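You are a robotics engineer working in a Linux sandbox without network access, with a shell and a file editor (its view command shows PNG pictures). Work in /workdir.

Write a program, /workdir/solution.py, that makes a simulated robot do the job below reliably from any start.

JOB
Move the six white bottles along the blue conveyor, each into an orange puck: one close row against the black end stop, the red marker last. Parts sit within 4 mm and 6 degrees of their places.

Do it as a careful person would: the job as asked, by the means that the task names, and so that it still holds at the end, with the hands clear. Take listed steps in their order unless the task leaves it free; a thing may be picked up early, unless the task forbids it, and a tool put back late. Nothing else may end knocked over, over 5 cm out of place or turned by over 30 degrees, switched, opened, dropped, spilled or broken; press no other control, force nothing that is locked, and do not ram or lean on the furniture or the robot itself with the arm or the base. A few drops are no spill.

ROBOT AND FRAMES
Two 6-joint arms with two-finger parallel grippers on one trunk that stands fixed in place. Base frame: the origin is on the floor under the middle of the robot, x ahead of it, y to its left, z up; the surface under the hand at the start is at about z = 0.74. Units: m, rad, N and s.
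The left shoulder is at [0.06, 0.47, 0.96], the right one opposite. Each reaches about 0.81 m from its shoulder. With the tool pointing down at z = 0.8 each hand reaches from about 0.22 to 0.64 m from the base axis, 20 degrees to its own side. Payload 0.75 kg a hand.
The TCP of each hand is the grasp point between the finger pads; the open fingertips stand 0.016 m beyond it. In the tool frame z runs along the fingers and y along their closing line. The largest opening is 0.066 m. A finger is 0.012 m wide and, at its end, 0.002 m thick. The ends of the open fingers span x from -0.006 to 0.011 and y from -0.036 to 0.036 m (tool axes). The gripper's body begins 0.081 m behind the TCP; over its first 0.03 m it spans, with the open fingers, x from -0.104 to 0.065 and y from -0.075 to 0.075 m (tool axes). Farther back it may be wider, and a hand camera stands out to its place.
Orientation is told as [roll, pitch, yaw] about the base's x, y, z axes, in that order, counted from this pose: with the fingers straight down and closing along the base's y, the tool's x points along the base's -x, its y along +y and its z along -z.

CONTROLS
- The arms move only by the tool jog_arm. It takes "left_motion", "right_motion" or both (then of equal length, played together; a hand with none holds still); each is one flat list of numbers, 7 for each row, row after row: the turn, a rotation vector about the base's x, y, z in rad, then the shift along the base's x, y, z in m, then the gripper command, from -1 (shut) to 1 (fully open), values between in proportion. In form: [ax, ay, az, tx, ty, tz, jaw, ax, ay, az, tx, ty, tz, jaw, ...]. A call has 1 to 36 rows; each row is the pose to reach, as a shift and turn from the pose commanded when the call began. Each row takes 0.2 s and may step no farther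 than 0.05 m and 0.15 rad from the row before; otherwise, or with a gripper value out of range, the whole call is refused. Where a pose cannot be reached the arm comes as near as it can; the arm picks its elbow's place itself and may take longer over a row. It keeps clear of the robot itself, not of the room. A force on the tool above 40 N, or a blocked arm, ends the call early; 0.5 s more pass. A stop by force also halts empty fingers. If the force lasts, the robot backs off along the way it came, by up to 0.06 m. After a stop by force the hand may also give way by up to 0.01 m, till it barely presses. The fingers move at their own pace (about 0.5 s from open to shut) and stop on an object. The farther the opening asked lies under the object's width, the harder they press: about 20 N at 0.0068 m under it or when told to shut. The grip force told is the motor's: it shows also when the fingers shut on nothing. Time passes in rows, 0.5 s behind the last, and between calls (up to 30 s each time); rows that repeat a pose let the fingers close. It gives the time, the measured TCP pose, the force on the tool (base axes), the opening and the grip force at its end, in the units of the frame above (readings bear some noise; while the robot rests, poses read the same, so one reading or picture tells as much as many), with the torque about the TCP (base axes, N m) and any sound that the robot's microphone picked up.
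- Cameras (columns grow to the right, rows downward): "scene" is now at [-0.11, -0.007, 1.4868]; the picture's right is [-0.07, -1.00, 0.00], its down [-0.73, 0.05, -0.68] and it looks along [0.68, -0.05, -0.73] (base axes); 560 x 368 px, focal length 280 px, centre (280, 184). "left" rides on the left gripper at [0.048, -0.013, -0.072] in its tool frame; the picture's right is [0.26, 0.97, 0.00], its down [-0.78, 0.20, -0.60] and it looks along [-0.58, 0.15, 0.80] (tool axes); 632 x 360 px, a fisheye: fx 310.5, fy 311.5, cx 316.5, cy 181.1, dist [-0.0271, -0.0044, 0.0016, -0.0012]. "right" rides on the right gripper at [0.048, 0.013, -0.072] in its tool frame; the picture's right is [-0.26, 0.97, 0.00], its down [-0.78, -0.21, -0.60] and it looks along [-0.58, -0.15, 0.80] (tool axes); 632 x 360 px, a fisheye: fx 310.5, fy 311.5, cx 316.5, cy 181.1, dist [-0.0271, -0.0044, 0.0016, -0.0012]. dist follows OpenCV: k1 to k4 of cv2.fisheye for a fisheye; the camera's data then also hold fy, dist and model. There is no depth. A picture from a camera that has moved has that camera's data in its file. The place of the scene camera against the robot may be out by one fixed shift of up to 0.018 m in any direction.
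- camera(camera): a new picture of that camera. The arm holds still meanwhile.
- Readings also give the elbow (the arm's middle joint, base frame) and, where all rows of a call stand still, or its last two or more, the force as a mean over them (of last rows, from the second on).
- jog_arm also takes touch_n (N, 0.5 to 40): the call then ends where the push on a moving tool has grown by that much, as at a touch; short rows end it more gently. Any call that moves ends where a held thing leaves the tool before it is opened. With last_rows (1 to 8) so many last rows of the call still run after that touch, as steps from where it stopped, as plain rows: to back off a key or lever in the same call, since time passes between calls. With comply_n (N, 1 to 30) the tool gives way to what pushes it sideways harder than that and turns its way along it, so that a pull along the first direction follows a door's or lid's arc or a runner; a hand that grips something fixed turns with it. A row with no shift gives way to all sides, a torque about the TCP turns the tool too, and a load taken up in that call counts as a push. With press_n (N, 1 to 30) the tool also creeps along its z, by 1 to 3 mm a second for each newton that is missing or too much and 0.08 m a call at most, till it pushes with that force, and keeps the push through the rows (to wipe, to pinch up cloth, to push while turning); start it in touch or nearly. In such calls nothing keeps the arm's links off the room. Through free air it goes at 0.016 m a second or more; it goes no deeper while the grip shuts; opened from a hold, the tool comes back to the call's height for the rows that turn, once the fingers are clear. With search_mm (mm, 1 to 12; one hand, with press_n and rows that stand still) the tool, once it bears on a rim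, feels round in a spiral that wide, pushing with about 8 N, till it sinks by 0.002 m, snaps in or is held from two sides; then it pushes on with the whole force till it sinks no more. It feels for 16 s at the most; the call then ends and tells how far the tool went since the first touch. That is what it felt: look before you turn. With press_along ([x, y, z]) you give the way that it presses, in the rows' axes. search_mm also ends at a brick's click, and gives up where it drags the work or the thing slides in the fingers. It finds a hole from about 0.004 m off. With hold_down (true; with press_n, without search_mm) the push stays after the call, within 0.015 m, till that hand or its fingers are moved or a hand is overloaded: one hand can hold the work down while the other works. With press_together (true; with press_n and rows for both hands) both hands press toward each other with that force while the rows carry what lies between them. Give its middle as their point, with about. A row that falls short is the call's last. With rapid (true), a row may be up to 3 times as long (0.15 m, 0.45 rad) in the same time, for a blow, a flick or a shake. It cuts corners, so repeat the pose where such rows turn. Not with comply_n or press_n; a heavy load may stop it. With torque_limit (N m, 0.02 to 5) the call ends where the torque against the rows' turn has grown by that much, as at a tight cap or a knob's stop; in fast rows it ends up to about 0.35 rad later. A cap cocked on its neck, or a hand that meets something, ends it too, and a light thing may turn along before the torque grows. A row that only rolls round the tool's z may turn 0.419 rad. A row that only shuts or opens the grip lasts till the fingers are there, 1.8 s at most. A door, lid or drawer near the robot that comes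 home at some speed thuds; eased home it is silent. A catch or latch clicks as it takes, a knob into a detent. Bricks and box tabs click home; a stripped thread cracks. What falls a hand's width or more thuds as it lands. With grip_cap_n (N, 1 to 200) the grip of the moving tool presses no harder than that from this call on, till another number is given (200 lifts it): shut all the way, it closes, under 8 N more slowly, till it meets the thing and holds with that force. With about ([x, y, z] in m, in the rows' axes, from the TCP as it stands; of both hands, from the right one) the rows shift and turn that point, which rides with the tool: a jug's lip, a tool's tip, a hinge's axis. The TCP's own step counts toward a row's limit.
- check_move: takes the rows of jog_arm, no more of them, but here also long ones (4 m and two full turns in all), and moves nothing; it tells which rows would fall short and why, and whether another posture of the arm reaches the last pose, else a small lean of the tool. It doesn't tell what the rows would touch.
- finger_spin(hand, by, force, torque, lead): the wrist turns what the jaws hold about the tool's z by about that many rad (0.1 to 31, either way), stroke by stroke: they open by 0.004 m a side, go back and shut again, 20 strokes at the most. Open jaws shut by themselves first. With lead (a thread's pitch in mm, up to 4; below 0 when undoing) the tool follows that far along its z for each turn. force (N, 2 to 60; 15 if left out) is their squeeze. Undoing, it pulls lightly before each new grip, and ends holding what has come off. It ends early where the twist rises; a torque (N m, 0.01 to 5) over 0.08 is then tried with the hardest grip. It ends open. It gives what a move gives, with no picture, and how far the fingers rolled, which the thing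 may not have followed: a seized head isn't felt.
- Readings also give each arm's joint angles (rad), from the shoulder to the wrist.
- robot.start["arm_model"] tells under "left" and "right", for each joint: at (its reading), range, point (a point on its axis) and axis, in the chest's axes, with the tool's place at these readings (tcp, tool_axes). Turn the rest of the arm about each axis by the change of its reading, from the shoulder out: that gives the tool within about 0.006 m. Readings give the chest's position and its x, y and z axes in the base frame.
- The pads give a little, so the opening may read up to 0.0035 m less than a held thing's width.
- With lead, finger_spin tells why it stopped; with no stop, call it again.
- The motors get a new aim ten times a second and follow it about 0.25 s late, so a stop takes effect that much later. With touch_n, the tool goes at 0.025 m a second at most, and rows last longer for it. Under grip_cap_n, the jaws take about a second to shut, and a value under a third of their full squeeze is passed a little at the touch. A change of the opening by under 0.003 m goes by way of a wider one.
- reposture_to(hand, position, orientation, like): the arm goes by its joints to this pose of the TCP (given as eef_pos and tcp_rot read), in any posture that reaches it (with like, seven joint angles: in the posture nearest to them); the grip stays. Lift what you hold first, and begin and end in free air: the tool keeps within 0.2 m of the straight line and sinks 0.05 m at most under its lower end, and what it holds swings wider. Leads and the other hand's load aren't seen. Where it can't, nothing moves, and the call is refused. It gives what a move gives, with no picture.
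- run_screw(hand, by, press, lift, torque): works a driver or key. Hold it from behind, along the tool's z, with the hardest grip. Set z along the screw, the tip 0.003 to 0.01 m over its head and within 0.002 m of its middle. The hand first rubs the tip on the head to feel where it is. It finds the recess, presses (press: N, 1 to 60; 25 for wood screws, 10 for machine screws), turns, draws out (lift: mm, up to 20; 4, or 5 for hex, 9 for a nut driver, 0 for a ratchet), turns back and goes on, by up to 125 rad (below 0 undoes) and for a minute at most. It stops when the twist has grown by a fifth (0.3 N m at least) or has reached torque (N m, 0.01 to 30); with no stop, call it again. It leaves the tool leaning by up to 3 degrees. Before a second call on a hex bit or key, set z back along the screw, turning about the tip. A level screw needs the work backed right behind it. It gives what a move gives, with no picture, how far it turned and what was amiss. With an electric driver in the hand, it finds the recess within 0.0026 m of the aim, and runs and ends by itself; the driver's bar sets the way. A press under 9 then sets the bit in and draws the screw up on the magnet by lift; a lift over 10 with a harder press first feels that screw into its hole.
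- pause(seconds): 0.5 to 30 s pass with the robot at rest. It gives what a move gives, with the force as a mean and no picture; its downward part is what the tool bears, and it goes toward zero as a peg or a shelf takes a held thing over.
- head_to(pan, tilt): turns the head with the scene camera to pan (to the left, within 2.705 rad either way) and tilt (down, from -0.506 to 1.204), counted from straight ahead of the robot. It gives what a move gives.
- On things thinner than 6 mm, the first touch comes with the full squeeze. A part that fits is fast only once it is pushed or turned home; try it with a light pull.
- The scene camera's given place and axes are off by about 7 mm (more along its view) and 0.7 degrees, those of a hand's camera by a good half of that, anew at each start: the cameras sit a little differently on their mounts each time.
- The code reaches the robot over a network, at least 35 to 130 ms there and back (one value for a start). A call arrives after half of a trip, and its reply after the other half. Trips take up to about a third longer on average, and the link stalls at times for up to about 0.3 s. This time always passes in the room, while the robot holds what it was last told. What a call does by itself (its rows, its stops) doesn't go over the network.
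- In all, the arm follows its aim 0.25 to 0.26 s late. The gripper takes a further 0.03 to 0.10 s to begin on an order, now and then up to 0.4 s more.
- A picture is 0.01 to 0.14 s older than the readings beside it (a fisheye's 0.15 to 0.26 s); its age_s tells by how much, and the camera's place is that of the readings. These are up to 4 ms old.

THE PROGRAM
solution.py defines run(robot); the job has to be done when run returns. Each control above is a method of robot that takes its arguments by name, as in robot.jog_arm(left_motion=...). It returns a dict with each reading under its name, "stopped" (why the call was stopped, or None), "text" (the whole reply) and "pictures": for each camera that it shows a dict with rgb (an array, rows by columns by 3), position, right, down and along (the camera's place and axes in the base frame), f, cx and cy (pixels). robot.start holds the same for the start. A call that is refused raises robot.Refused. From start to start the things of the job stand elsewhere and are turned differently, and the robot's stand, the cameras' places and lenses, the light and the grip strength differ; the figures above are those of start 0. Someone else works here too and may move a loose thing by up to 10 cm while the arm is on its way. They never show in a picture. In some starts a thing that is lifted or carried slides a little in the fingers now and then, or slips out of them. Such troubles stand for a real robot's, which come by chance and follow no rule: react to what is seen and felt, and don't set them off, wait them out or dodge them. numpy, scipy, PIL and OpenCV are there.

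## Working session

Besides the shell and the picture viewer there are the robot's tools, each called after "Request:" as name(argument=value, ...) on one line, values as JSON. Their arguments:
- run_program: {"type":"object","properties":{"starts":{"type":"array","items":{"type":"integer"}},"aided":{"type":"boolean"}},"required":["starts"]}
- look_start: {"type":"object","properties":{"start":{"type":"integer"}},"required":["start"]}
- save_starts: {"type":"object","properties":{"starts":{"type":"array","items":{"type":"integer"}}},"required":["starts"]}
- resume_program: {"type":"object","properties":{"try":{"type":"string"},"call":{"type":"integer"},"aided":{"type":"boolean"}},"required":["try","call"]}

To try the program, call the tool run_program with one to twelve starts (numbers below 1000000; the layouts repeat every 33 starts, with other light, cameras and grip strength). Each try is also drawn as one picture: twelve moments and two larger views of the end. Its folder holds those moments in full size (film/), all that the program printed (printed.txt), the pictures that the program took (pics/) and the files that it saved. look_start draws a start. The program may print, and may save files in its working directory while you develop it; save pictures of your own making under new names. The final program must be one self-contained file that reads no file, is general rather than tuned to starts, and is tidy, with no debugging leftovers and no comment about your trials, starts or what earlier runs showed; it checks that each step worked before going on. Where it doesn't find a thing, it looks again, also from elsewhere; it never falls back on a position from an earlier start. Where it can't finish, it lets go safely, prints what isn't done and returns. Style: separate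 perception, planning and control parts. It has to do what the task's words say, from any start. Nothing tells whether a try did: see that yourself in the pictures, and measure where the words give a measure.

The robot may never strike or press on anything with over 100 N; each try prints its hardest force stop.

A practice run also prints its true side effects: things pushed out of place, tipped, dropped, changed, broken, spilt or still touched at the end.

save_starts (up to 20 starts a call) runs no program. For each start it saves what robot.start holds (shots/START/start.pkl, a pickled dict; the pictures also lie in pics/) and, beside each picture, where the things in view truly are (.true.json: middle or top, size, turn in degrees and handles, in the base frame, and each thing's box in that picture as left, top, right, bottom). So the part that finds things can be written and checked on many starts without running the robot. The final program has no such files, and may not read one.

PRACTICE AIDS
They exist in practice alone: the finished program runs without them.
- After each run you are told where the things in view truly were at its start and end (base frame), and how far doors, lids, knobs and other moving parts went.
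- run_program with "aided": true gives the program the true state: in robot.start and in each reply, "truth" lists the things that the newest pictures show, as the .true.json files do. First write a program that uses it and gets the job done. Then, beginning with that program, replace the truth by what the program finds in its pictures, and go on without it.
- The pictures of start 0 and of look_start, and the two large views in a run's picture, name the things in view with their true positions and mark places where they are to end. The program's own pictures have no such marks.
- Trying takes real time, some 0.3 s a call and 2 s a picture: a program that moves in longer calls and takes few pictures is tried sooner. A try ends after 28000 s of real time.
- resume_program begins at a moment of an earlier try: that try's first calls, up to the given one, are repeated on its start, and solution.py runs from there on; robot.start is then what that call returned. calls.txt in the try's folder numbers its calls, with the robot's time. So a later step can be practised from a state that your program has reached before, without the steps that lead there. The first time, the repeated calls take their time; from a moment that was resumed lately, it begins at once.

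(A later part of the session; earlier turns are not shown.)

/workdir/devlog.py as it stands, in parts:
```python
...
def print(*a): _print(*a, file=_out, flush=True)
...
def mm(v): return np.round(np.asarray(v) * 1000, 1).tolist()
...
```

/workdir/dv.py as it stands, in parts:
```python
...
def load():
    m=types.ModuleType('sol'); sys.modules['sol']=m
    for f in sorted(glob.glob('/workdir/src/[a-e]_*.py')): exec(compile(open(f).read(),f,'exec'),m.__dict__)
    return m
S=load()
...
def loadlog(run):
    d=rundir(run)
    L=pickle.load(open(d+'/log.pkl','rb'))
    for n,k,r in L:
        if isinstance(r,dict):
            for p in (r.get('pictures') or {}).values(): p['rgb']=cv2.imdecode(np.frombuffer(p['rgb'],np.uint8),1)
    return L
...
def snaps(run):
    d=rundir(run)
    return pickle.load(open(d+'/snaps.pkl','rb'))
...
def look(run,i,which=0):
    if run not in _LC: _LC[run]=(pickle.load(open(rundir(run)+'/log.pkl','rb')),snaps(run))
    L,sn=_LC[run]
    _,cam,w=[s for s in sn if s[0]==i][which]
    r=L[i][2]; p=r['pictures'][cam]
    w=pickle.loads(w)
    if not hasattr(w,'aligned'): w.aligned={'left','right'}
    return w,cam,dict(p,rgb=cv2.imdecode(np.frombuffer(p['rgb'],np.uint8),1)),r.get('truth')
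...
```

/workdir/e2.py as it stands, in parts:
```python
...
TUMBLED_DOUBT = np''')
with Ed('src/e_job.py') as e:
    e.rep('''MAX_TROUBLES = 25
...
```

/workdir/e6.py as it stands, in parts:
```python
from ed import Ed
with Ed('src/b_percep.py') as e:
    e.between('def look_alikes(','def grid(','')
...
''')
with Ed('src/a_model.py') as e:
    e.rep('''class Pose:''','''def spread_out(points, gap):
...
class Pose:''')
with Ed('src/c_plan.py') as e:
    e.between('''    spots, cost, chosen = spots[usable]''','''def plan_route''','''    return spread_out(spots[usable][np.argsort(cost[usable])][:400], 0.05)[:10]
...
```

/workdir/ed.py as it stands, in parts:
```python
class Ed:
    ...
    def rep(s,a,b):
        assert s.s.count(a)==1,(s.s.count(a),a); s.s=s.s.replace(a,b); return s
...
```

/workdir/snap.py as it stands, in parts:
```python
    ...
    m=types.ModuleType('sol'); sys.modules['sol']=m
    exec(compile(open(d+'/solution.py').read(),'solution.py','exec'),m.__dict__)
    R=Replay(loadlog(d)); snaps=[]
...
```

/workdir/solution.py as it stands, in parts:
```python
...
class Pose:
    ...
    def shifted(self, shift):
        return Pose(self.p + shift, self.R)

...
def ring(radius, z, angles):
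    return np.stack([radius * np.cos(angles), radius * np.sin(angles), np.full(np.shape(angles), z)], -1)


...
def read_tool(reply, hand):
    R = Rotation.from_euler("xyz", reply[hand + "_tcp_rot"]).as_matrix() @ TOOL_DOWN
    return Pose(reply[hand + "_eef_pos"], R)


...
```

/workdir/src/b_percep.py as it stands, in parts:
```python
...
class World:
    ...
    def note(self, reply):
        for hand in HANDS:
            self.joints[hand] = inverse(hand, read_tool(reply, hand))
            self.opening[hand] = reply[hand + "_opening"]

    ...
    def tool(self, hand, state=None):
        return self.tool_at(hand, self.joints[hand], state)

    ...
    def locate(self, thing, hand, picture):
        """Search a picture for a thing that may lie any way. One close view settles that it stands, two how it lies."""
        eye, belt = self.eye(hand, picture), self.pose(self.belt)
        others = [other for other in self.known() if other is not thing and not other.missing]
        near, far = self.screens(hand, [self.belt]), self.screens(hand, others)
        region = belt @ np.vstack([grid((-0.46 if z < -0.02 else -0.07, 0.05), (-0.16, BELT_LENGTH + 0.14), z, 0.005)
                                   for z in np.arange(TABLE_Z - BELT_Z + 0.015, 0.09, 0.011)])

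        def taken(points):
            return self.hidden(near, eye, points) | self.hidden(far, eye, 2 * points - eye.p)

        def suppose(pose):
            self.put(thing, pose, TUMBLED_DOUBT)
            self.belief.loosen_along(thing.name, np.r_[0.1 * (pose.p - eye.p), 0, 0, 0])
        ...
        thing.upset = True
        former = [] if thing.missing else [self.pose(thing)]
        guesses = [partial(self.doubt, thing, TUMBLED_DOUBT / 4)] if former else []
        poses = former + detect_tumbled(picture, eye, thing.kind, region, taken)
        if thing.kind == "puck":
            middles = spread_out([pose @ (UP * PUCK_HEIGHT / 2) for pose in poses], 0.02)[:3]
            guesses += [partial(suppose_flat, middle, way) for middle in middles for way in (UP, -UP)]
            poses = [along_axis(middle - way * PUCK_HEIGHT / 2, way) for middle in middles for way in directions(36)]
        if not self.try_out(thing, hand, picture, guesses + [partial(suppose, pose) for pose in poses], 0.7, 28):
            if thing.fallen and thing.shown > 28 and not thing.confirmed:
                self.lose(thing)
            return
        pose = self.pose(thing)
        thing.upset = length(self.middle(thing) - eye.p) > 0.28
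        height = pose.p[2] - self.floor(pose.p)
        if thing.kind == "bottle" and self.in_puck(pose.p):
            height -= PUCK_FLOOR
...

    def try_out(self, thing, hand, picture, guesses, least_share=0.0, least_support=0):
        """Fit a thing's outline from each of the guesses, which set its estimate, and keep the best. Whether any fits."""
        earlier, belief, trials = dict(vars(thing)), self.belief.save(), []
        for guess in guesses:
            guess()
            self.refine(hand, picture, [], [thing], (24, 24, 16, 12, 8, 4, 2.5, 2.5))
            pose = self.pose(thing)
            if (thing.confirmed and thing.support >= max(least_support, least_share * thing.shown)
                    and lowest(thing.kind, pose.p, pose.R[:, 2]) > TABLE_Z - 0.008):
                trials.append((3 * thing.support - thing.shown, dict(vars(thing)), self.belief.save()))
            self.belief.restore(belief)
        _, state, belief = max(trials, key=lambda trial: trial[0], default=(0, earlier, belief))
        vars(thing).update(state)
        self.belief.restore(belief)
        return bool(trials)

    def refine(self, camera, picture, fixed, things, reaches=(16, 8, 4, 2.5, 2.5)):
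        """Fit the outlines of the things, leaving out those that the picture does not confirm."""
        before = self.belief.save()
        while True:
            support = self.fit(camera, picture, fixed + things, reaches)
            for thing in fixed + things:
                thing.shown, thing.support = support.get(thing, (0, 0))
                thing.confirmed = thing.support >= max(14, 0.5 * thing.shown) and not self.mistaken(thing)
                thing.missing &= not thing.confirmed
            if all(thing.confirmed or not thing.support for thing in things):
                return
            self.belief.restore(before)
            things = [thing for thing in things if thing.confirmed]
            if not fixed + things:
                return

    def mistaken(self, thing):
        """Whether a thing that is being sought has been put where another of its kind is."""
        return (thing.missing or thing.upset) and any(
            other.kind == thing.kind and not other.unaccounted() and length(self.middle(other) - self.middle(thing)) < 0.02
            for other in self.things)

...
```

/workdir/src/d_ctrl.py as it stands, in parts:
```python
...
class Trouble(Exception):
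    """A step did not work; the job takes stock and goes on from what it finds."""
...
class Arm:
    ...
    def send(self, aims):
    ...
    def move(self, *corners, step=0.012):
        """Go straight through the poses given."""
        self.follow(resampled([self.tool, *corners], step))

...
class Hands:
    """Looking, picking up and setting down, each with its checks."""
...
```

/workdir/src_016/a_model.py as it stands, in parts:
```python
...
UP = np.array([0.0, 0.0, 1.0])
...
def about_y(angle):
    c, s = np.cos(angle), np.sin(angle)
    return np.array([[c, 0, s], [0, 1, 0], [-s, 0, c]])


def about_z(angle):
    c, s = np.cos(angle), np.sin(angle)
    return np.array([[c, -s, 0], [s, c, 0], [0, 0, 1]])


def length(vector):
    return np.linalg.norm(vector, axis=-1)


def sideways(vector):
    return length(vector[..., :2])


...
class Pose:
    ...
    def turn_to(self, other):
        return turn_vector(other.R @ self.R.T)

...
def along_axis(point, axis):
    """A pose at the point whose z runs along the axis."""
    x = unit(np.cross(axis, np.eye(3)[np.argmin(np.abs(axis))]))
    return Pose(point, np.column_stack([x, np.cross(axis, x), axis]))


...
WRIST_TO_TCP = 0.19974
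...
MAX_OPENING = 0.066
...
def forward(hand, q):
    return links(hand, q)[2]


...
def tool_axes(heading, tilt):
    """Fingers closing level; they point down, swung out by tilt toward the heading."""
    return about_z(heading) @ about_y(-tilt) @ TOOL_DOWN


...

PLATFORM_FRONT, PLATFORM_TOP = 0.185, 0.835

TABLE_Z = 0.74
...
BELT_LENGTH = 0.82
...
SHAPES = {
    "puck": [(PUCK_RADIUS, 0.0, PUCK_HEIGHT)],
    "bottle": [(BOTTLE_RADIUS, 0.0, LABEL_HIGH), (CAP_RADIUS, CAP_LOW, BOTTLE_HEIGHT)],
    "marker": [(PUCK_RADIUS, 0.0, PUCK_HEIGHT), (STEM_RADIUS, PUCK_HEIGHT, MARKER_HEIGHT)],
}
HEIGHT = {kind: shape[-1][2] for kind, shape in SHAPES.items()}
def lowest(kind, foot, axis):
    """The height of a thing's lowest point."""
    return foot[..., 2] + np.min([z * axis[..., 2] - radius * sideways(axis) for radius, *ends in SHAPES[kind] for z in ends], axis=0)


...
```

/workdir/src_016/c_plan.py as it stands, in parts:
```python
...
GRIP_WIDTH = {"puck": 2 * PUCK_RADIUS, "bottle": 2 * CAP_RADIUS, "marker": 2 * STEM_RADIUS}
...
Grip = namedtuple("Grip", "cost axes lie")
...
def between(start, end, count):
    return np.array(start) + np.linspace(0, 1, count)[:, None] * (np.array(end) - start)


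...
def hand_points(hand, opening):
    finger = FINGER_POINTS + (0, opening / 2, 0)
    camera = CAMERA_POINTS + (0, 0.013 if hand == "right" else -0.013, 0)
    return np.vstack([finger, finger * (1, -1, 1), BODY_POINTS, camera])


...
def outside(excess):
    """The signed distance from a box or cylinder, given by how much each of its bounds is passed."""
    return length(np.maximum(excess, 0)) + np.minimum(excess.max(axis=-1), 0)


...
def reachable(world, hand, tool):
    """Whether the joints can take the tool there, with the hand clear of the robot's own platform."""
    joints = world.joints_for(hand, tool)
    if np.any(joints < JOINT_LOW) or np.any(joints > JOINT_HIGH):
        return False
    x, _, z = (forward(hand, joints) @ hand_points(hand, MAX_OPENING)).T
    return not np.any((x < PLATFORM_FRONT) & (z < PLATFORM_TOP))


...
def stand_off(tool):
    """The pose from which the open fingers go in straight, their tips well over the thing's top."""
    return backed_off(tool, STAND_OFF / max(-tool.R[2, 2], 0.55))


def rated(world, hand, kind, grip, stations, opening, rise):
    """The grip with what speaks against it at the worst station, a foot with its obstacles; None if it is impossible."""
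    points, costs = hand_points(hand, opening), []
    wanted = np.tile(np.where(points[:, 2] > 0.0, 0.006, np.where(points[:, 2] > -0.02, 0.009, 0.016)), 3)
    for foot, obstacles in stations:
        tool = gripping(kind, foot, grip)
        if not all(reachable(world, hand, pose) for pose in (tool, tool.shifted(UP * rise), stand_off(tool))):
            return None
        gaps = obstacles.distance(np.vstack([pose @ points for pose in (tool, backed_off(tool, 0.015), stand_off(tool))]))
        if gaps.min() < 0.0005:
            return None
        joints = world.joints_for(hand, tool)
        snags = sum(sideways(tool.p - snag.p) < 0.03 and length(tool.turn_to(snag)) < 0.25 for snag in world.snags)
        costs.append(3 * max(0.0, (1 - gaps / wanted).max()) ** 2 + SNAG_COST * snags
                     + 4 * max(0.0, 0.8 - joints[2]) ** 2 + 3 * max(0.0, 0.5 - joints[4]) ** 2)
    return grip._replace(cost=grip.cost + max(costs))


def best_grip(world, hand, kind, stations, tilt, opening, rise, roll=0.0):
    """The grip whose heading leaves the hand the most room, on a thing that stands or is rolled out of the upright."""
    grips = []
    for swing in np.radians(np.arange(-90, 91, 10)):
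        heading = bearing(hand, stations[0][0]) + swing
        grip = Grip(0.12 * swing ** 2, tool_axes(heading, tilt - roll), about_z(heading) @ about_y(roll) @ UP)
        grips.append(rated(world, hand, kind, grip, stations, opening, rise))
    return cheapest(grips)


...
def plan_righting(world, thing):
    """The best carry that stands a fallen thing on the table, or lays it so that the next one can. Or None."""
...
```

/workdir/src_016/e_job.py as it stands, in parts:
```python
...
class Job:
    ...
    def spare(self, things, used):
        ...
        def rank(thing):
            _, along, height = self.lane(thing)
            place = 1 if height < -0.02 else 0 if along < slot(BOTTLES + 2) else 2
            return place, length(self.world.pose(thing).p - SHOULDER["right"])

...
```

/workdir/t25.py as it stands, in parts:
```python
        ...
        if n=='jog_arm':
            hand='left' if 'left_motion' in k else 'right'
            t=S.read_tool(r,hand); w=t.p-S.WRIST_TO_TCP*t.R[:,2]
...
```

```bash
cd /workdir && cut -c1-700 runs/019_start12/out.txt
```

```text
{'stopped': None, 'text': "right hand would fall short: row 2 (row 2: the arm would meet the robot's body; short by 0.055 m and 0.0 rad; no clear posture reaches the last pose from here)", 'right hand would fall short': "row 2 (row 2: the arm would meet the robot's body; short by 0.055 m and 0.0 rad; no clear posture reaches the last pose from here)", 'truth': [{'name': 'orange puck', 'centre': [0.294, -0.204, 0.754], 'size': [0.05, 0.05, 0.028], 'yaw': -94.0, 'tilt': 0, 'foot_top_z': [0.74, 0.768]}, {'name': 'white bottle', 'centre': [0.567, 0.135, 0.85], 'size': [0.035, 0.035, 0.096], 'yaw': -62.0, 'tilt': 0, 'foot_top_z': [0.802, 0.898]}, {'name': 'orange puck', 'centre': [0.439, -0.115, 
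top 0.1 (0.8535, "right hand would fall short: row 2 (row 2: the arm would meet the robot's body; short by 0.003 m and 0.0 rad; no clear posture reaches the last pose from here)")
top 0.14 (0.8535, "right hand would fall short: row 2 (row 2: the arm would meet the robot's body; short by 0.003 m and 0.0 rad; no clear posture reaches the last pose from here)")
front 0.76 (0.2353, "right hand would fall short: row 2 (row 2: the arm would meet the robot's body; short by 0.003 m and 0.0 rad; no clear posture reaches the last pose from here; ")
front 0.79 (0.2044, "right hand would fall short: row 2 (row 2: the arm would meet the robot's body; short by 0.003 m and 0.0 rad; no clear posture reaches the last pose from here; ")
tilt -0.05 30 0 0.2773 [177. -50. 948.] right hand would fall short: row 2 (row 2: the arm would meet the robot's body; short by 0.009 m and
tilt -0.05 30 30 0.2722 [ 186. -100.  948.] right hand would fall short: row 2 (row 2: the arm would meet the robot's body; short by 0.016 m and
tilt -0.05 30 60 0.267 [ 217. -136.  948.] right hand would fall short: row 2 (row 2: the arm would meet the robot's body; short by 0.005 m and
tilt -0.05 45 0 0.2842 [143. -50. 916.] right hand would fall short: row 2 (row 2: the arm would meet the robot's body; short by 0.05 m and 
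tilt -0.05 45 30 0.2859 [ 164. -121.  916.] right hand would fall short: row 2 (row 2: the arm would meet the robot's body; short by 0.004 m and
tilt -0.05 45 60 0.3392 [ 269. -172.  916.] right hand would fall short: row 2 (row 2: the arm can't take that pose from this posture; short by 
tilt -0.05 60 0 0.3495 [177. -50. 875.] right hand would fall short: row 2 (row 2: the arm would meet the robot's body; short by 0.004 m and
tilt -0.05 60 30 0.3255 [ 176. -136.  875.] right hand would fall short: row 2 (row 2: the arm would meet the robot's body; short by 0.004 m and
tilt -0.05 60 60 0.3959 [ 309. -200.  875.] right hand would fall short: row 1 (row 1: the arm can't take that pose from this posture; short by 
tilt -0.25 30 0 0.2739 [ 174. -250.  948.] right hand would fall short: row 2 (row 2: the arm would meet the robot's body; short by 0.022 m and
tilt -0.25 30 30 0.2722 [ 186. -300.  948.] right hand would fall short: row 2 (row 2: the arm would meet the robot's body; short by 0.016 m and
tilt -0.25 30 60 0.267 [ 217. -336.  948.] right hand would fall short: row 2 (row 2: the arm would meet the robot's body; short by 0.004 m and
tilt -0.25 45 0 0.2859 [ 145. -250.  916.] right hand would fall short: row 2 (row 2: the arm would meet the robot's body; short by 0.011 m and
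tilt -0.25 45 30 0.3048 [ 182. -321.  916.] right hand would fall short: row 2 (row 2: joint 6 at its end (1 is at the shoulder); short by 0.007
tilt -0.25 45 60 0.2911 [ 220. -372.  916.] right hand would fall short: row 2 (row 2: joint 6 at its end (1 is at the shoulder); short by 0.006
tilt -0.25 60 0 0.3409 [ 168. -250.  875.] right hand would fall short: row 2 (row 2: the arm would meet the robot's body; short by 0.01 m and 
tilt -0.25 60 30 0.42 [ 270. -336.  875.] right hand would fall short: row 1, 2 (row 1: the arm can't take that pose from this posture; short 
tilt -0.25 60 60 0.3719 [ 285. -400.  875.] right hand would fall short: row 2 (row 2: joint 6 at its end (1 is at the shoulder); short by 0.007
```

```bash
cd /workdir && python3 - <<'EOF'
from ed import Ed
with Ed('src/a_model.py') as e:
    e.rep('''PLATFORM_FRONT, PLATFORM_TOP = 0.185, 0.835
''','''WRIST_RADIUS = 0.08
PLATFORM_FRONT, PLATFORM_TOP = 0.19, 0.84
''')
with Ed('src/c_plan.py') as e:
    e.rep('''    x, _, z = (forward(hand, joints) @ hand_points(hand, MAX_OPENING)).T
    return not np.any((x < PLATFORM_FRONT) & (z < PLATFORM_TOP))
''','''    points = forward(hand, joints) @ np.vstack([-WRIST_TO_TCP * UP, hand_points(hand, MAX_OPENING)])
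    gaps = outside(points[:, ::2] - (PLATFORM_FRONT, PLATFORM_TOP))
    return gaps[0] > WRIST_RADIUS and gaps.min() > 0
''')
    e.rep('''        snags = sum(sideways(tool.p - snag.p) < 0.03 and length(tool.turn_to(snag)) < 0.25 for snag in world.snags)
''','''        way_in = between(tool.p, stand_off(tool).p, 3)
        snags = sum(sideways(way_in - snag.p).min() < 0.03 and length(tool.turn_to(snag)) < 0.25 for snag in world.snags)
''')
    e.rep('''    """The grip whose heading leaves the hand the most room, on a thing that stands or is rolled out of the upright."""
''','''    """The grip whose heading leaves the hand the most room. A thing rolled on its side had best not point outward."""
''')
    e.rep('''        grip = Grip(0.12 * swing ** 2, tool_axes(heading, tilt - roll), about_z(heading) @ about_y(roll) @ UP)
''','''        cost = 0.12 * swing ** 2 + max(0.0, np.sin(roll) * np.cos(swing))
        grip = Grip(cost, tool_axes(heading, tilt - roll), about_z(heading) @ about_y(roll) @ UP)
''')
EOF
cat > t26.py <<'EOF'
from dv import *
import collections
w,cam,data,truth=look('014_start0',snaps('014_start0')[12][0])
w.snags=[]
for t in w.things: t.upset=False
rng=np.random.default_rng(0)
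for kind,thing in (('marker',w.marker),('bottle',w.bottles[0]),('puck',w.pucks[0])):
    keep=[t for t in w.things if t is not thing and t.base is not None and w.pose(t).p[2]<0.78]
    for t in keep: t.base=None
    res=collections.Counter(); t0=time.time()
    for n in range(14):
        x,y,a=rng.uniform(0.28,0.46),rng.uniform(-0.35,0.3),rng.uniform(0,6.28)
        lean=np.radians(101 if kind=='marker' else 90)
        axis=np.array([np.cos(a)*np.sin(lean),np.sin(a)*np.sin(lean),np.cos(lean)])
        mid=np.array([x,y,0.761 if kind=='marker' else 0.74+S.SHAPES[kind][0][0]])
        pose=S.along_axis(mid-axis*S.HEIGHT[kind]/2,axis); steps=[]
        for k in range(4):
            w.put(thing,pose,np.zeros(6)); thing.fallen=True
            c=S.plan_righting(w,thing)
            if c is None: steps.append('X'); break
            if c.target.lie[2]>0.9: steps.append('up'); break
            steps.append('lay'); pose=S.along_axis(c.site.foot(),c.target.lie)
        res[' '.join(steps)]+=1
        if steps[-1]!='up': print(kind,(mid*1000).round(),round(np.degrees(a)),steps)
    thing.fallen=False; thing.base=None
    print(kind,dict(res),round(time.time()-t0))
EOF
python3 t26.py
```

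```text
Traceback (most recent call last):
  File "/workdir/t26.py", line 19, in <module>
    c=S.plan_righting(w,thing)
  File "/workdir/src/c_plan.py", line 282, in plan_righting
    stations = [(pose.p, Obstacles(world, thing))]
                         ~~~~~~~~~^^^^^^^^^^^^^^
  File "/workdir/src/c_plan.py", line 87, in __init__
    if thing.fallen:
       ^^^^^^^^^^^^
AttributeError: 'Thing' object has no attribute 'fallen'
```

```bash
cd /workdir && sed -i 's/for t in w.things: t.upset=False/for t in w.things: t.upset=t.fallen=False/' t26.py && python3 t26.py
```

```text
marker {'lay up': 7, 'up': 7} 4
bottle {'up': 14} 2
puck {'up': 10, 'lay up': 4} 4/workdir/src/c_plan.py:286: RuntimeWarning: invalid value encountered in arccos
  grips = [Grip(np.arccos(-axes[2, 2]) ** 2 + 2 * axes[2, 1] ** 2, axes, pose.R[:, 2]) for axes in all_axes if axes[2, 2] < -0.5]
```

```bash
cd /workdir && python3 - <<'EOF'
from ed import Ed
with Ed('src/c_plan.py') as e:
    e.rep('''            grips = [Grip(np.arccos(-axes[2, 2]) ** 2 + 2 * axes[2, 1] ** 2, axes, pose.R[:, 2]) for axes in all_axes if axes[2, 2] < -0.5]
''','''            grips = [Grip(2 * (1 + axes[2, 2] + axes[2, 1] ** 2), axes, pose.R[:, 2]) for axes in all_axes if axes[2, 2] < -0.5]
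''')
EOF
cat > exp9.py <<'EOF'

_D = {'n': 0, 'rng': np.random.default_rng(int(time.time() * 1e3) % 2 ** 31)}
_hover = Hands.hover
def _drop_hover(h, t, site, g):
    r = _hover(h, t, site, g)
    if t.kind == 'bottle' and site.puck and _D['n'] < 2:
        _D['n'] += 1
        arm = h.arms[t.holder]
        off = ring(_D['rng'].uniform(0.0, 0.012), 0.0, _D['rng'].uniform(-1.5, 1.5)) if _D['n'] == 1 else ring(0.02, 0.0, _D['rng'].uniform(-1, 1))
        arm.move(arm.tool.shifted(off))
        arm.opening = GRIP_WIDTH[t.kind] + 0.012
        try: arm.send([arm.aim] * 3)
        except Trouble: pass
        print('DROP', t.name, mm(off))
        raise Trouble('dev drop %d' % _D['n'])
    return r
Hands.hover = _drop_hover
EOF
cat src/[a-e]_*.py devlog.py exp9.py > solution.py; python3 -m py_compile solution.py
```

```text
(no output)
```

Request:
run_program(starts=[0,1,2,6], aided=true)

```text
start 0: the program ran to its end; ended at 419 s after 247 calls; force stops 0; side effects: none; picture: runs/020_start0/film.png
truly, at the start (base frame, m): orange puck middle [0.384, -0.291, 0.754], turned 86.0 degrees; white bottle middle [0.567, 0.035, 0.85], turned -62.0 degrees; orange puck middle [0.442, -0.155, 0.754], turned 56.0 degrees; white bottle middle [0.564, 0.087, 0.85], turned -53.0 degrees; orange puck middle [0.349, -0.218, 0.754], turned -86.0 degrees; white bottle middle [0.566, 0.139, 0.85], turned -60.0 degrees; orange puck middle [0.315, -0.141, 0.754], turned 158.0 degrees; white bottle middle [0.564, 0.191, 0.85], turned -112.0 degrees; orange puck middle [0.314, -0.059, 0.754], turned -169.0 degrees; white bottle middle [0.565, 0.243, 0.85], turned -90.0 degrees; orange puck middle [0.425, -0.007, 0.754], turned -33.0 degrees; white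 bottle middle [0.567, 0.295, 0.85], turned -61.0 degrees; red lot marker middle [0.328, 0.102, 0.788], turned 108.0 degrees
truly, at the end (base frame, m): orange puck middle [0.563, -0.464, 0.816], turned 129.0 degrees; white bottle middle [0.593, -0.697, 0.758], turned -180.0 degrees; orange puck middle [0.442, -0.155, 0.754], turned 56.0 degrees; white bottle middle [0.477, -0.399, 0.788], turned -141.0 degrees; orange puck middle [0.566, -0.413, 0.816], turned -80.0 degrees; white bottle middle [0.566, 0.139, 0.85], turned -60.0 degrees; orange puck middle [0.565, -0.363, 0.816], turned 159.0 degrees; white bottle middle [0.564, 0.191, 0.85], turned -112.0 degrees; orange puck middle [0.314, -0.059, 0.754], turned -169.0 degrees; white bottle middle [0.565, 0.243, 0.85], turned -90.0 degrees; orange puck middle [0.425, -0.007, 0.754], turned -33.0 degrees; white bottle middle [0.567, 0.295, 0.85], turned -61.0 degrees; red lot marker middle [0.328, 0.102, 0.788], turned 108.0 degrees
done

start 1: the program ran to its end; ended at 636 s after 349 calls; force stops 0; side effects: none; picture: runs/020_start1/film.png
truly, at the start (base frame, m): orange puck middle [0.406, -0.251, 0.754], turned -39.0 degrees; white bottle middle [0.617, 0.185, 0.85], turned -62.0 degrees; orange puck middle [0.426, -0.167, 0.754], turned -19.0 degrees; white bottle middle [0.614, 0.237, 0.85], turned -53.0 degrees; orange puck middle [0.445, -0.036, 0.754], turned -7.0 degrees; white bottle middle [0.616, 0.289, 0.85], turned -60.0 degrees; orange puck middle [0.534, 0.03, 0.754], turned 135.0 degrees; white bottle middle [0.614, 0.341, 0.85], turned -112.0 degrees; orange puck middle [0.486, 0.13, 0.754], turned 41.0 degrees; white bottle middle [0.615, 0.393, 0.85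], turned -90.0 degrees; orange puck middle [0.386, 0.091, 0.754], turned -94.0 degrees; white bottle middle [0.617, 0.445, 0.85], turned -61.0 degrees; red lot marker middle [0.409, 0.254, 0.788], turned 175.0 degrees
truly, at the end (base frame, m): orange puck middle [0.614, -0.315, 0.816], turned -1.0 degrees; white bottle middle [0.614, -0.315, 0.856], turned -114.0 degrees; orange puck middle [0.615, -0.265, 0.816], turned -11.0 degrees; white bottle middle [0.615, -0.265, 0.856], turned 130.0 degrees; orange puck middle [0.615, -0.214, 0.816], turned -69.0 degrees; white bottle middle [0.616, -0.214, 0.856], turned -91.0 degrees; orange puck middle [0.614, -0.113, 0.816], turned 126.0 degrees; white bottle middle [0.615, -0.165, 0.856], turned 156.0 degrees; orange puck middle [0.614, -0.064, 0.816], turned -8.0 degrees; white bottle middle [0.615, -0.114, 0.856], turned -167.0 degrees; orange puck middle [0.615, -0.164, 0.816], turned -160.0 degrees; white bottle middle [0.614, -0.064, 0.856], turned -134.0 degrees; red lot marker middle [0.617, -0.014, 0.85], turned -165.0 degrees
done

start 2: the program ran to its end; ended at 738 s after 387 calls; force stops 0; side effects: none; picture: runs/020_start2/film.png
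truly, at the start (base frame, m): orange puck middle [0.362, -0.166, 0.754], turned 90.0 degrees; white bottle middle [0.567, 0.135, 0.85], turned -62.0 degrees; orange puck middle [0.46, -0.232, 0.754], turned -97.0 degrees; white bottle middle [0.564, 0.187, 0.85], turned -53.0 degrees; orange puck middle [0.488, -0.094, 0.754], turned -100.0 degrees; white bottle middle [0.566, 0.239, 0.85], turned -60.0 degrees; orange puck middle [0.39, -0.081, 0.754], turned -156.0 degrees; white bottle middle [0.564, 0.291, 0.85], turned -112.0 degrees; orange puck middle [0.31, 0.022, 0.754], turned 9.0 degrees; white bottle middle [0.565, 0.343, 0.85], turned -90.0 degrees; orange puck middle [0.451, 0.08, 0.754], turned -60.0 degrees; white bottle middle [0.567, 0.395, 0.85], turned -61.0 degrees; red lot marker middle [0.463, 0.175, 0.788], turned -6.0 degrees
truly, at the end (base frame, m): orange puck middle [0.565, -0.365, 0.816], turned 116.0 degrees; white bottle middle [0.566, -0.365, 0.856], turned 58.0 degrees; orange puck middle [0.564, -0.314, 0.816], turned -70.0 degrees; white bottle middle [0.564, -0.315, 0.856], turned -104.0 degrees; orange puck middle [0.565, -0.162, 0.816], turned -137.0 degrees; white bottle middle [0.565, -0.264, 0.856], turned -111.0 degrees; orange puck middle [0.565, -0.263, 0.816], turned -153.0 degrees; white bottle middle [0.565, -0.214, 0.856], turned -158.0 degrees; orange puck middle [0.564, -0.214, 0.816], turned 13.0 degrees; white bottle middle [0.566, -0.163, 0.856], turned -153.0 degrees; orange puck middle [0.565, -0.113, 0.816], turned -125.0 degrees; white bottle middle [0.566, -0.113, 0.856], turned -103.0 degrees; red lot marker middle [0.565, -0.063, 0.85], turned -72.0 degrees
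done

start 6: the program ran to its end; ended at 966 s after 519 calls; force stops 0; side effects: none; picture: runs/020_start6/film.png
truly, at the start (base frame, m): orange puck middle [0.478, -0.173, 0.754], turned -39.0 degrees; white bottle middle [0.617, 0.235, 0.85], turned -62.0 degrees; orange puck middle [0.543, -0.069, 0.754], turned 14.0 degrees; white bottle middle [0.614, 0.287, 0.85], turned -53.0 degrees; orange puck middle [0.454, 0.075, 0.754], turned 114.0 degrees; white bottle middle [0.616, 0.339, 0.85], turned -60.0 degrees; orange puck middle [0.541, 0.034, 0.754], turned 159.0 degrees; white bottle middle [0.614, 0.391, 0.85], turned -112.0 degrees; orange puck middle [0.453, 0.171, 0.754], turned 154.0 degrees; white bottle middle [0.615, 0.443, 0.85], turned -90.0 degrees; orange puck middle [0.526, 0.281, 0.754], turned 163.0 degrees; white bottle middle [0.617, 0.495, 0.85], turned -61.0 degrees; red lot marker middle [0.308, 0.184, 0.788], turned -34.0 degrees
truly, at the end (base frame, m): orange puck middle [0.615, -0.265, 0.816], turned -4.0 degrees; white bottle middle [0.818, -0.122, 0.758], turned 96.0 degrees; orange puck middle [0.615, -0.215, 0.816], turned -72.0 degrees; white bottle middle [0.614, -0.265, 0.856], turned 172.0 degrees; orange puck middle [0.616, -0.164, 0.816], turned 110.0 degrees; white bottle middle [0.614, -0.216, 0.856], turned -118.0 degrees; orange puck middle [0.614, -0.113, 0.816], turned 131.0 degrees; white bottle middle [0.616, -0.165, 0.856], turned 140.0 degrees; orange puck middle [0.614, -0.063, 0.816], turned -178.0 degrees; white bottle middle [0.614, -0.114, 0.856], turned 176.0 degrees; orange puck middle [0.615, 0.03, 0.816], turned 107.0 degrees; white bottle middle [0.615, -0.064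, 0.856], turned -133.0 degrees; red lot marker middle [0.308, 0.184, 0.788], turned -34.0 degrees
done
```

```bash
cd /workdir && for s in 0 1 2 6; do echo == $s; grep -E "Trouble|DROP|SHIFT|Error|^sim|RIGHT|one|LOCATE" runs/020_start$s/out.txt | cut -c1-170 | head -40; done
```

```text
== 0
DROP bottle 4 [2.5, 9.2, 0.0]
Trouble: dev drop 1
   LOCATE bottle 4 MU lean 0 12 54 true [593, -697, 758] t90 err [-29.0, 245.4, 92.2]
   LOCATE bottle 4 MU lean 0 25 61 true [593, -697, 758] t90 err [-29.0, 245.4, 92.2]
   LOCATE bottle 4 MU lean 0 13 63 true [593, -697, 758] t90 err [-39.1, 248.0, 92.2]
   LOCATE bottle 4 MU lean 0 0 0 true [593, -697, 758] t90 err [-39.2, 248.1, 92.2]
   LOCATE bottle 4 MU lean 0 0 0 true [593, -697, 758] t90 err [-39.3, 248.1, 92.2]
   LOCATE bottle 4 U lean 0 25 47 true [593, -697, 758] t90 err [-36.7, 245.7, 92.2]
   LOCATE bottle 4 MU lean 0 26 62 true [593, -697, 758] t90 err [-36.7, 245.5, 92.2]
   LOCATE bottle 4 MU lean 0 10 23 true [593, -697, 758] t90 err [-36.7, 245.5, 92.2]
   LOCATE bottle 4 MU lean 0 4 46 true [593, -697, 758] t90 err [-36.6, 245.5, 92.2]
   LOCATE bottle 4 MU lean 0 0 0 true [593, -697, 758] t90 err [-36.6, 245.5, 92.2]
   LOCATE bottle 4 MU lean 0 0 0 true [593, -697, 758] t90 err [-36.6, 245.5, 92.2]
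   LOCATE bottle 4 MU lean 0 0 0 true [593, -697, 758] t90 err [-36.6, 245.5, 92.2]
   LOCATE bottle 4 MU lean 0 0 0 true [593, -697, 758] t90 err [-36.6, 245.5, 92.2]
DROP bottle 5 [19.7, -3.6, 0.0]
Trouble: dev drop 2
   LOCATE bottle 5 UF lean 1 71 72 true [585, -462, 878] t0 err [-1.3, 0.8, -0.1]
   LOCATE bottle 5 F lean 0 68 72 true [585, -462, 878] t0 err [-1.8, 0.6, 0.8]
151 RIGHTING bottle 5 [583.2, -461.4, 878.8] lean 0 -> ('right', [475.0, -400.0, 740.0], -400.0, 0.0, [-20.0, -0.0], [10.0, -0.0])
Trouble: bottle 4 is not seen where it was
Trouble: the place for bottle 5 has changed
Trouble: bottle 4 is not seen where it was
Trouble: bottle 4 is not seen where it was
Trouble: the place for bottle 5 has changed
Trouble: bottle 4 is not seen where it was
Trouble: bottle 4 is not seen where it was
Not done: place 1 has no bottle; place 2 has no bottle; place 3 has no bottle; place 4 has no puck; place 5 has no puck; place 6 has no puck; the marker does not close th
sim 418.6 calls 248 pictures 70 real 703 cpu 62
== 1
Trouble: puck 1 is not where it was
DROP bottle 3 [1.0, -3.4, 0.0]
Trouble: dev drop 1
   LOCATE bottle 3  lean 0 30 65 true [615, -315, 856] t0 err [-1.9, 5.7, 0.2]
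Trouble: bottle 3 is not where it was
DROP bottle 1 [17.6, -9.5, 0.0]
Trouble: dev drop 2
   LOCATE bottle 1 UF lean 0 70 72 true [628, -277, 878] t0 err [7.5, 3.3, 0.1]
   LOCATE bottle 1 F lean 0 70 72 true [628, -277, 878] t0 err [7.6, 3.0, -0.0]
141 RIGHTING bottle 1 [635.6, -274.0, 878.0] lean 0 -> ('right', [535.0, -280.0, 740.0], -280.0, 0.19, [170.0, -15.0], [62.0, -15.0])
Done: six bottles in pucks and the marker stand in a close row.
sim 636.0 calls 350 pictures 89 real 996 cpu 81
== 2
DROP bottle 2 [11.0, 0.0, 0.0]
Trouble: dev drop 1
   LOCATE bottle 2 MU lean 0 14 54 true [368, -285, 758] t90 err [198.9, -76.3, 92.2]
   LOCATE bottle 2 MU lean 0 14 54 true [368, -285, 758] t90 err [198.9, -76.3, 92.2]
   LOCATE bottle 2 MU lean 0 10 54 true [368, -285, 758] t90 err [198.8, -76.3, 92.2]
   LOCATE bottle 2 MU lean 0 0 0 true [368, -285, 758] t90 err [198.8, -76.3, 92.2]
   LOCATE bottle 2 MU lean 0 0 0 true [368, -285, 758] t90 err [198.8, -76.3, 92.2]
   LOCATE bottle 2 MU lean 0 1 5 true [368, -285, 758] t90 err [198.8, -76.3, 92.2]
   LOCATE bottle 2 MU lean 0 4 21 true [368, -285, 758] t90 err [198.8, -76.3, 92.2]
   LOCATE bottle 2 MU lean 0 3 32 true [368, -285, 758] t90 err [198.8, -76.3, 92.2]
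   LOCATE bottle 2 UF lean 92 60 62 true [368, -285, 758] t90 err [-0.8, 3.2, -0.6]
   LOCATE bottle 2 F lean 93 60 62 true [368, -285, 758] t90 err [-2.3, 2.2, 0.3]
108 RIGHTING bottle 2 [365.7, -282.8, 758.3] lean 93 -> ('right', [280.0, -325.0, 740.0], -325.0, 3.22, [-173.0, 33.0], [33.0, -60.0])
DROP bottle 2 [18.1, 8.6, 0.0]
Trouble: dev drop 2
   LOCATE bottle 2 UF lean 1 67 72 true [583, -351, 878] t0 err [-0.5, 2.9, -0.3]
   LOCATE bottle 2 F lean 0 70 72 true [583, -351, 878] t0 err [-0.7, 2.7, 0.3]
142 RIGHTING bottle 2 [582.3, -348.3, 878.3] lean 0 -> ('right', [475.0, -355.0, 740.0], -355.0, 0.0, [150.0, 0.0], [15.0, -0.0])
Done: six bottles in pucks and the marker stand in a close row.
sim 737.5 calls 388 pictures 105 real 1170 cpu 96
== 6
Trouble: puck 5 is not where it was
Trouble: puck 5 is not where it was
DROP bottle 5 [0.5, 0.5, 0.0]
Trouble: dev drop 1
   LOCATE bottle 5 MU lean 0 26 60 true [818, -122, 758] t90 err [-206.5, -142.7, 92.2]
   LOCATE bottle 5 MU lean 0 23 59 true [818, -122, 758] t90 err [-206.5, -142.7, 92.2]
   LOCATE bottle 5 MU lean 0 17 72 true [818, -122, 758] t90 err [-243.5, -129.9, 92.2]
   LOCATE bottle 5 MU lean 0 0 0 true [818, -122, 758] t90 err [-243.7, -129.8, 92.2]
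   LOCATE bottle 5 MU lean 0 0 0 true [818, -122, 758] t90 err [-243.7, -129.9, 92.2]
   LOCATE bottle 5 MU lean 0 0 0 true [818, -122, 758] t90 err [-243.7, -129.8, 92.2]
   LOCATE bottle 5 MU lean 0 26 67 true [818, -122, 758] t90 err [-243.7, -129.9, 92.2]
   LOCATE bottle 5 MU lean 0 12 67 true [818, -122, 758] t90 err [-243.7, -129.9, 92.2]
   LOCATE bottle 5 MU lean 0 5 20 true [818, -122, 758] t90 err [-243.7, -129.9, 92.2]
   LOCATE bottle 5 MU lean 0 0 0 true [818, -122, 758] t90 err [-243.7, -129.9, 92.2]
   LOCATE bottle 5 MU lean 0 0 0 true [818, -122, 758] t90 err [-243.6, -129.9, 92.2]
   LOCATE bottle 5 MU lean 0 0 0 true [818, -122, 758] t90 err [-243.7, -129.9, 92.2]
DROP bottle 3 [19.2, -5.5, 0.0]
Trouble: dev drop 2
   LOCATE bottle 3 UF lean 0 71 72 true [631, -267, 878] t0 err [2.2, 3.0, -2.0]
   LOCATE bottle 3 F lean 0 72 72 true [631, -267, 878] t0 err [1.6, 2.0, -1.1]
162 RIGHTING bottle 3 [632.6, -265.0, 876.9] lean 0 -> ('right', [520.0, -265.0, 740.0], -265.0, 0.56, [3.0, 30.0], [4.0, 30.0])
Trouble: a bottle is not to be found
   LOCATE bottle 5 MU lean 0 26 72 true [614, -265, 856] t0 err [-39.6, 12.8, -5.8]
   LOCATE bottle 5 MU lean 0 30 72 true [614, -265, 856] t0 err [-39.6, 12.8, -5.8]
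   LOCATE bottle 5 MU lean 0 25 72 true [614, -265, 856] t0 err [-39.7, 13.6, -5.8]
   LOCATE bottle 5 MU lean 0 0 0 true [614, -265, 856] t0 err [-39.7, 13.6, -5.8]
   LOCATE bottle 5 MU lean 0 0 0 true [614, -265, 856] t0 err [-39.7, 13.6, -5.8]
   LOCATE bottle 5 MU lean 0 0 0 true [614, -265, 856] t0 err [-39.7, 13.6, -5.8]
   LOCATE bottle 5 MU lean 0 28 68 true [614, -265, 856] t0 err [-39.7, 13.6, -5.8]
   LOCATE bottle 5 MU lean 0 23 67 true [614, -265, 856] t0 err [-39.6, 13.6, -5.8]
   LOCATE bottle 5 MU lean 0 5 20 true [614, -265, 856] t0 err [-39.6, 13.6, -5.8]
   LOCATE bottle 5 MU lean 0 0 0 true [614, -265, 856] t0 err [-39.6, 13.6, -5.8]
   LOCATE bottle 5 MU lean 0 0 0 true [614, -265, 856] t0 err [-39.6, 13.6, -5.8]
   LOCATE bottle 5 MU lean 0 0 0 true [614, -265, 856] t0 err [-39.6, 13.6, -5.8]
Trouble: a bottle is not to be found
   LOCATE bottle 5 MU lean 0 23 72 true [614, -265, 856] t0 err [-39.6, 13.6, -5.8]
   LOCATE bottle 5 MU lean 0 20 72 true [614, -265, 856] t0 err [-39.7, 13.6, -5.8]
   LOCATE bottle 5 MU lean 0 25 72 true [614, -265, 856] t0 err [-39.9, 14.0, -5.8]
   LOCATE bottle 5 MU lean 0 0 0 true [614, -265, 856] t0 err [-39.9, 14.0, -5.8]
   LOCATE bottle 5 MU lean 0 0 0 true [614, -265, 856] t0 err [-39.9, 14.0, -5.8]
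```

```bash
cd /workdir && cat > t27.py <<'EOF'
from dv import *
n=0
for d in sorted(glob.glob('runs/0*_*')):
    try: L=pickle.load(open(d+'/log.pkl','rb'))
    except Exception as e: continue
    src=open(d+'/solution.py').read()
    if len(L)<150: continue
    n+=1
    for i,(nm,k,r) in enumerate(L):
        if isinstance(r,dict) and r.get('stopped') and 'left the tool' in r['stopped'] and nm=='jog_arm':
            hand='left' if 'left_motion' in k else 'right'; rows=np.array(k[hand+'_motion']).reshape(-1,7)
            if rows[-1,6]>-0.9: continue
            j=i-1
            while not (L[j][0]=='jog_arm' and hand+'_motion' in L[j][1] and L[j][1][hand+'_motion'][-1]>-0.9): j-=1
            p0=np.array(L[j+1][2][hand+'_eef_pos']); p=np.array(r[hand+'_eef_pos']); o=L[j+1][2][hand+'_opening']
            kind='orange puck' if o>0.04 else 'white bottle' if o>0.0255 else 'red lot marker'
            t0=min((x for x in L[j+1][2].get('truth') or [] if x['name']==kind),key=lambda x:np.linalg.norm(x['centre']-p0),default=None)
            late=L[min(i+6,len(L)-1)][2]; before=[x['centre'] for x in L[j+1][2].get('truth') or [] if x['name']==kind and x is not t0]
            T=[x for x in (late.get('truth') or []) if x['name']==kind and all(np.linalg.norm(np.subtract(x['centre'],b))>0.02 for b in before)] if isinstance(late,dict) else []
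            t=min(T,key=lambda x:np.linalg.norm(x['centre']-p),default=None)
            print(d[5:],i,hand[0],kind[:9],'calls since grip',i-j-1,r['stopped'][11:18],'/',len(rows),'dt %.1f'%(r['time_s']-L[j+1][2]['time_s']),'from',(p0*1000).round(),'at',(p*1000).round(),'->',t and ([round(v*1000) for v in t['centre']],t['tilt']))
print(n)
EOF
python3 t27.py
```

```text
009_start5 60 l white bot calls since grip 1 row 8 ( / 20 dt 2.2 from [567. 128. 898.] at [533.  67. 919.] -> ([565, 133, 850], 0)
011_start15 222 l white bot calls since grip 1 row 10  / 27 dt 2.5 from [569. 290. 897.] at [537. 212. 937.] -> ([558, 271, 850], 0)
011_start5 107 l white bot calls since grip 1 row 8 ( / 23 dt 2.2 from [565. 182. 898.] at [547. 125. 922.] -> ([564, 187, 850], 0)
011_start5 297 r orange pu calls since grip 1 row 16  / 19 dt 3.7 from [390.  49. 774.] at [526. -53. 860.] -> ([441, 35, 754], 0)
011_start5 311 r orange pu calls since grip 1 row 9 ( / 17 dt 2.4 from [445.  30. 769.] at [482.   3. 854.] -> ([455, 27, 754], 0)
012_start1 186 l white bot calls since grip 1 row 11  / 28 dt 2.9 from [616. 341. 897.] at [574. 245. 926.] -> ([787, 309, 758], 90)
012_start5 185 r orange pu calls since grip 1 row 16  / 18 dt 3.8 from [436.  32. 771.] at [553. -76. 871.] -> ([535, -55, 828], 0)
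012_start5 202 l white bot calls since grip 1 row 8 ( / 26 dt 2.1 from [570. 287. 894.] at [549. 230. 917.] -> ([567, 289, 850], 0)
012_start5 216 l white bot calls since grip 1 row 9 ( / 29 dt 2.4 from [568. 284. 897.] at [549. 210. 920.] -> ([564, 280, 850], 0)
016_start4 117 l white bot calls since grip 1 row 10  / 33 dt 2.7 from [566. 137. 899.] at [473. 130. 927.] -> ([468, 139, 758], 90)
018_start12 226 l white bot calls since grip 1 row 8 ( / 29 dt 2.2 from [570. 237. 895.] at [505. 236. 926.] -> ([563, 240, 850], 0)
50
```

```bash
cd /workdir && python3 - <<'EOF'
from ed import Ed
with Ed('src/b_percep.py') as e:
    e.rep('''                thing.confirmed = thing.support >= max(14, 0.5 * thing.shown) and not self.mistaken(thing)
''','''                least = max(14, (0.7 if thing.upset else 0.5) * thing.shown)
                thing.confirmed = thing.support >= least and not self.mistaken(thing)
''')
    e.rep("(-0.16, BELT_LENGTH + 0.14), z, 0.005)","(-0.28, BELT_LENGTH + 0.2), z, 0.005)")
    e.rep("[partial(suppose, pose) for pose in poses], 0.7, 28):","[partial(suppose, pose) for pose in poses], 28):")
    e.rep("def try_out(self, thing, hand, picture, guesses, least_share=0.0, least_support=0):","def try_out(self, thing, hand, picture, guesses, least_support=0):")
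    e.rep('''            if (thing.confirmed and thing.support >= max(least_support, least_share * thing.shown)
                    and lowest(thing.kind, pose.p, pose.R[:, 2]) > TABLE_Z - 0.008):
''','''            if thing.confirmed and thing.support >= least_support and lowest(thing.kind, pose.p, pose.R[:, 2]) > TABLE_Z - 0.008:
''')
with Ed('src/e_job.py') as e:
    e.rep('''            return place, length(''','''            return thing.upset, place, length(''')
EOF
sh build.sh; cp -r src src_021
```

```text
2142 solution.py
```

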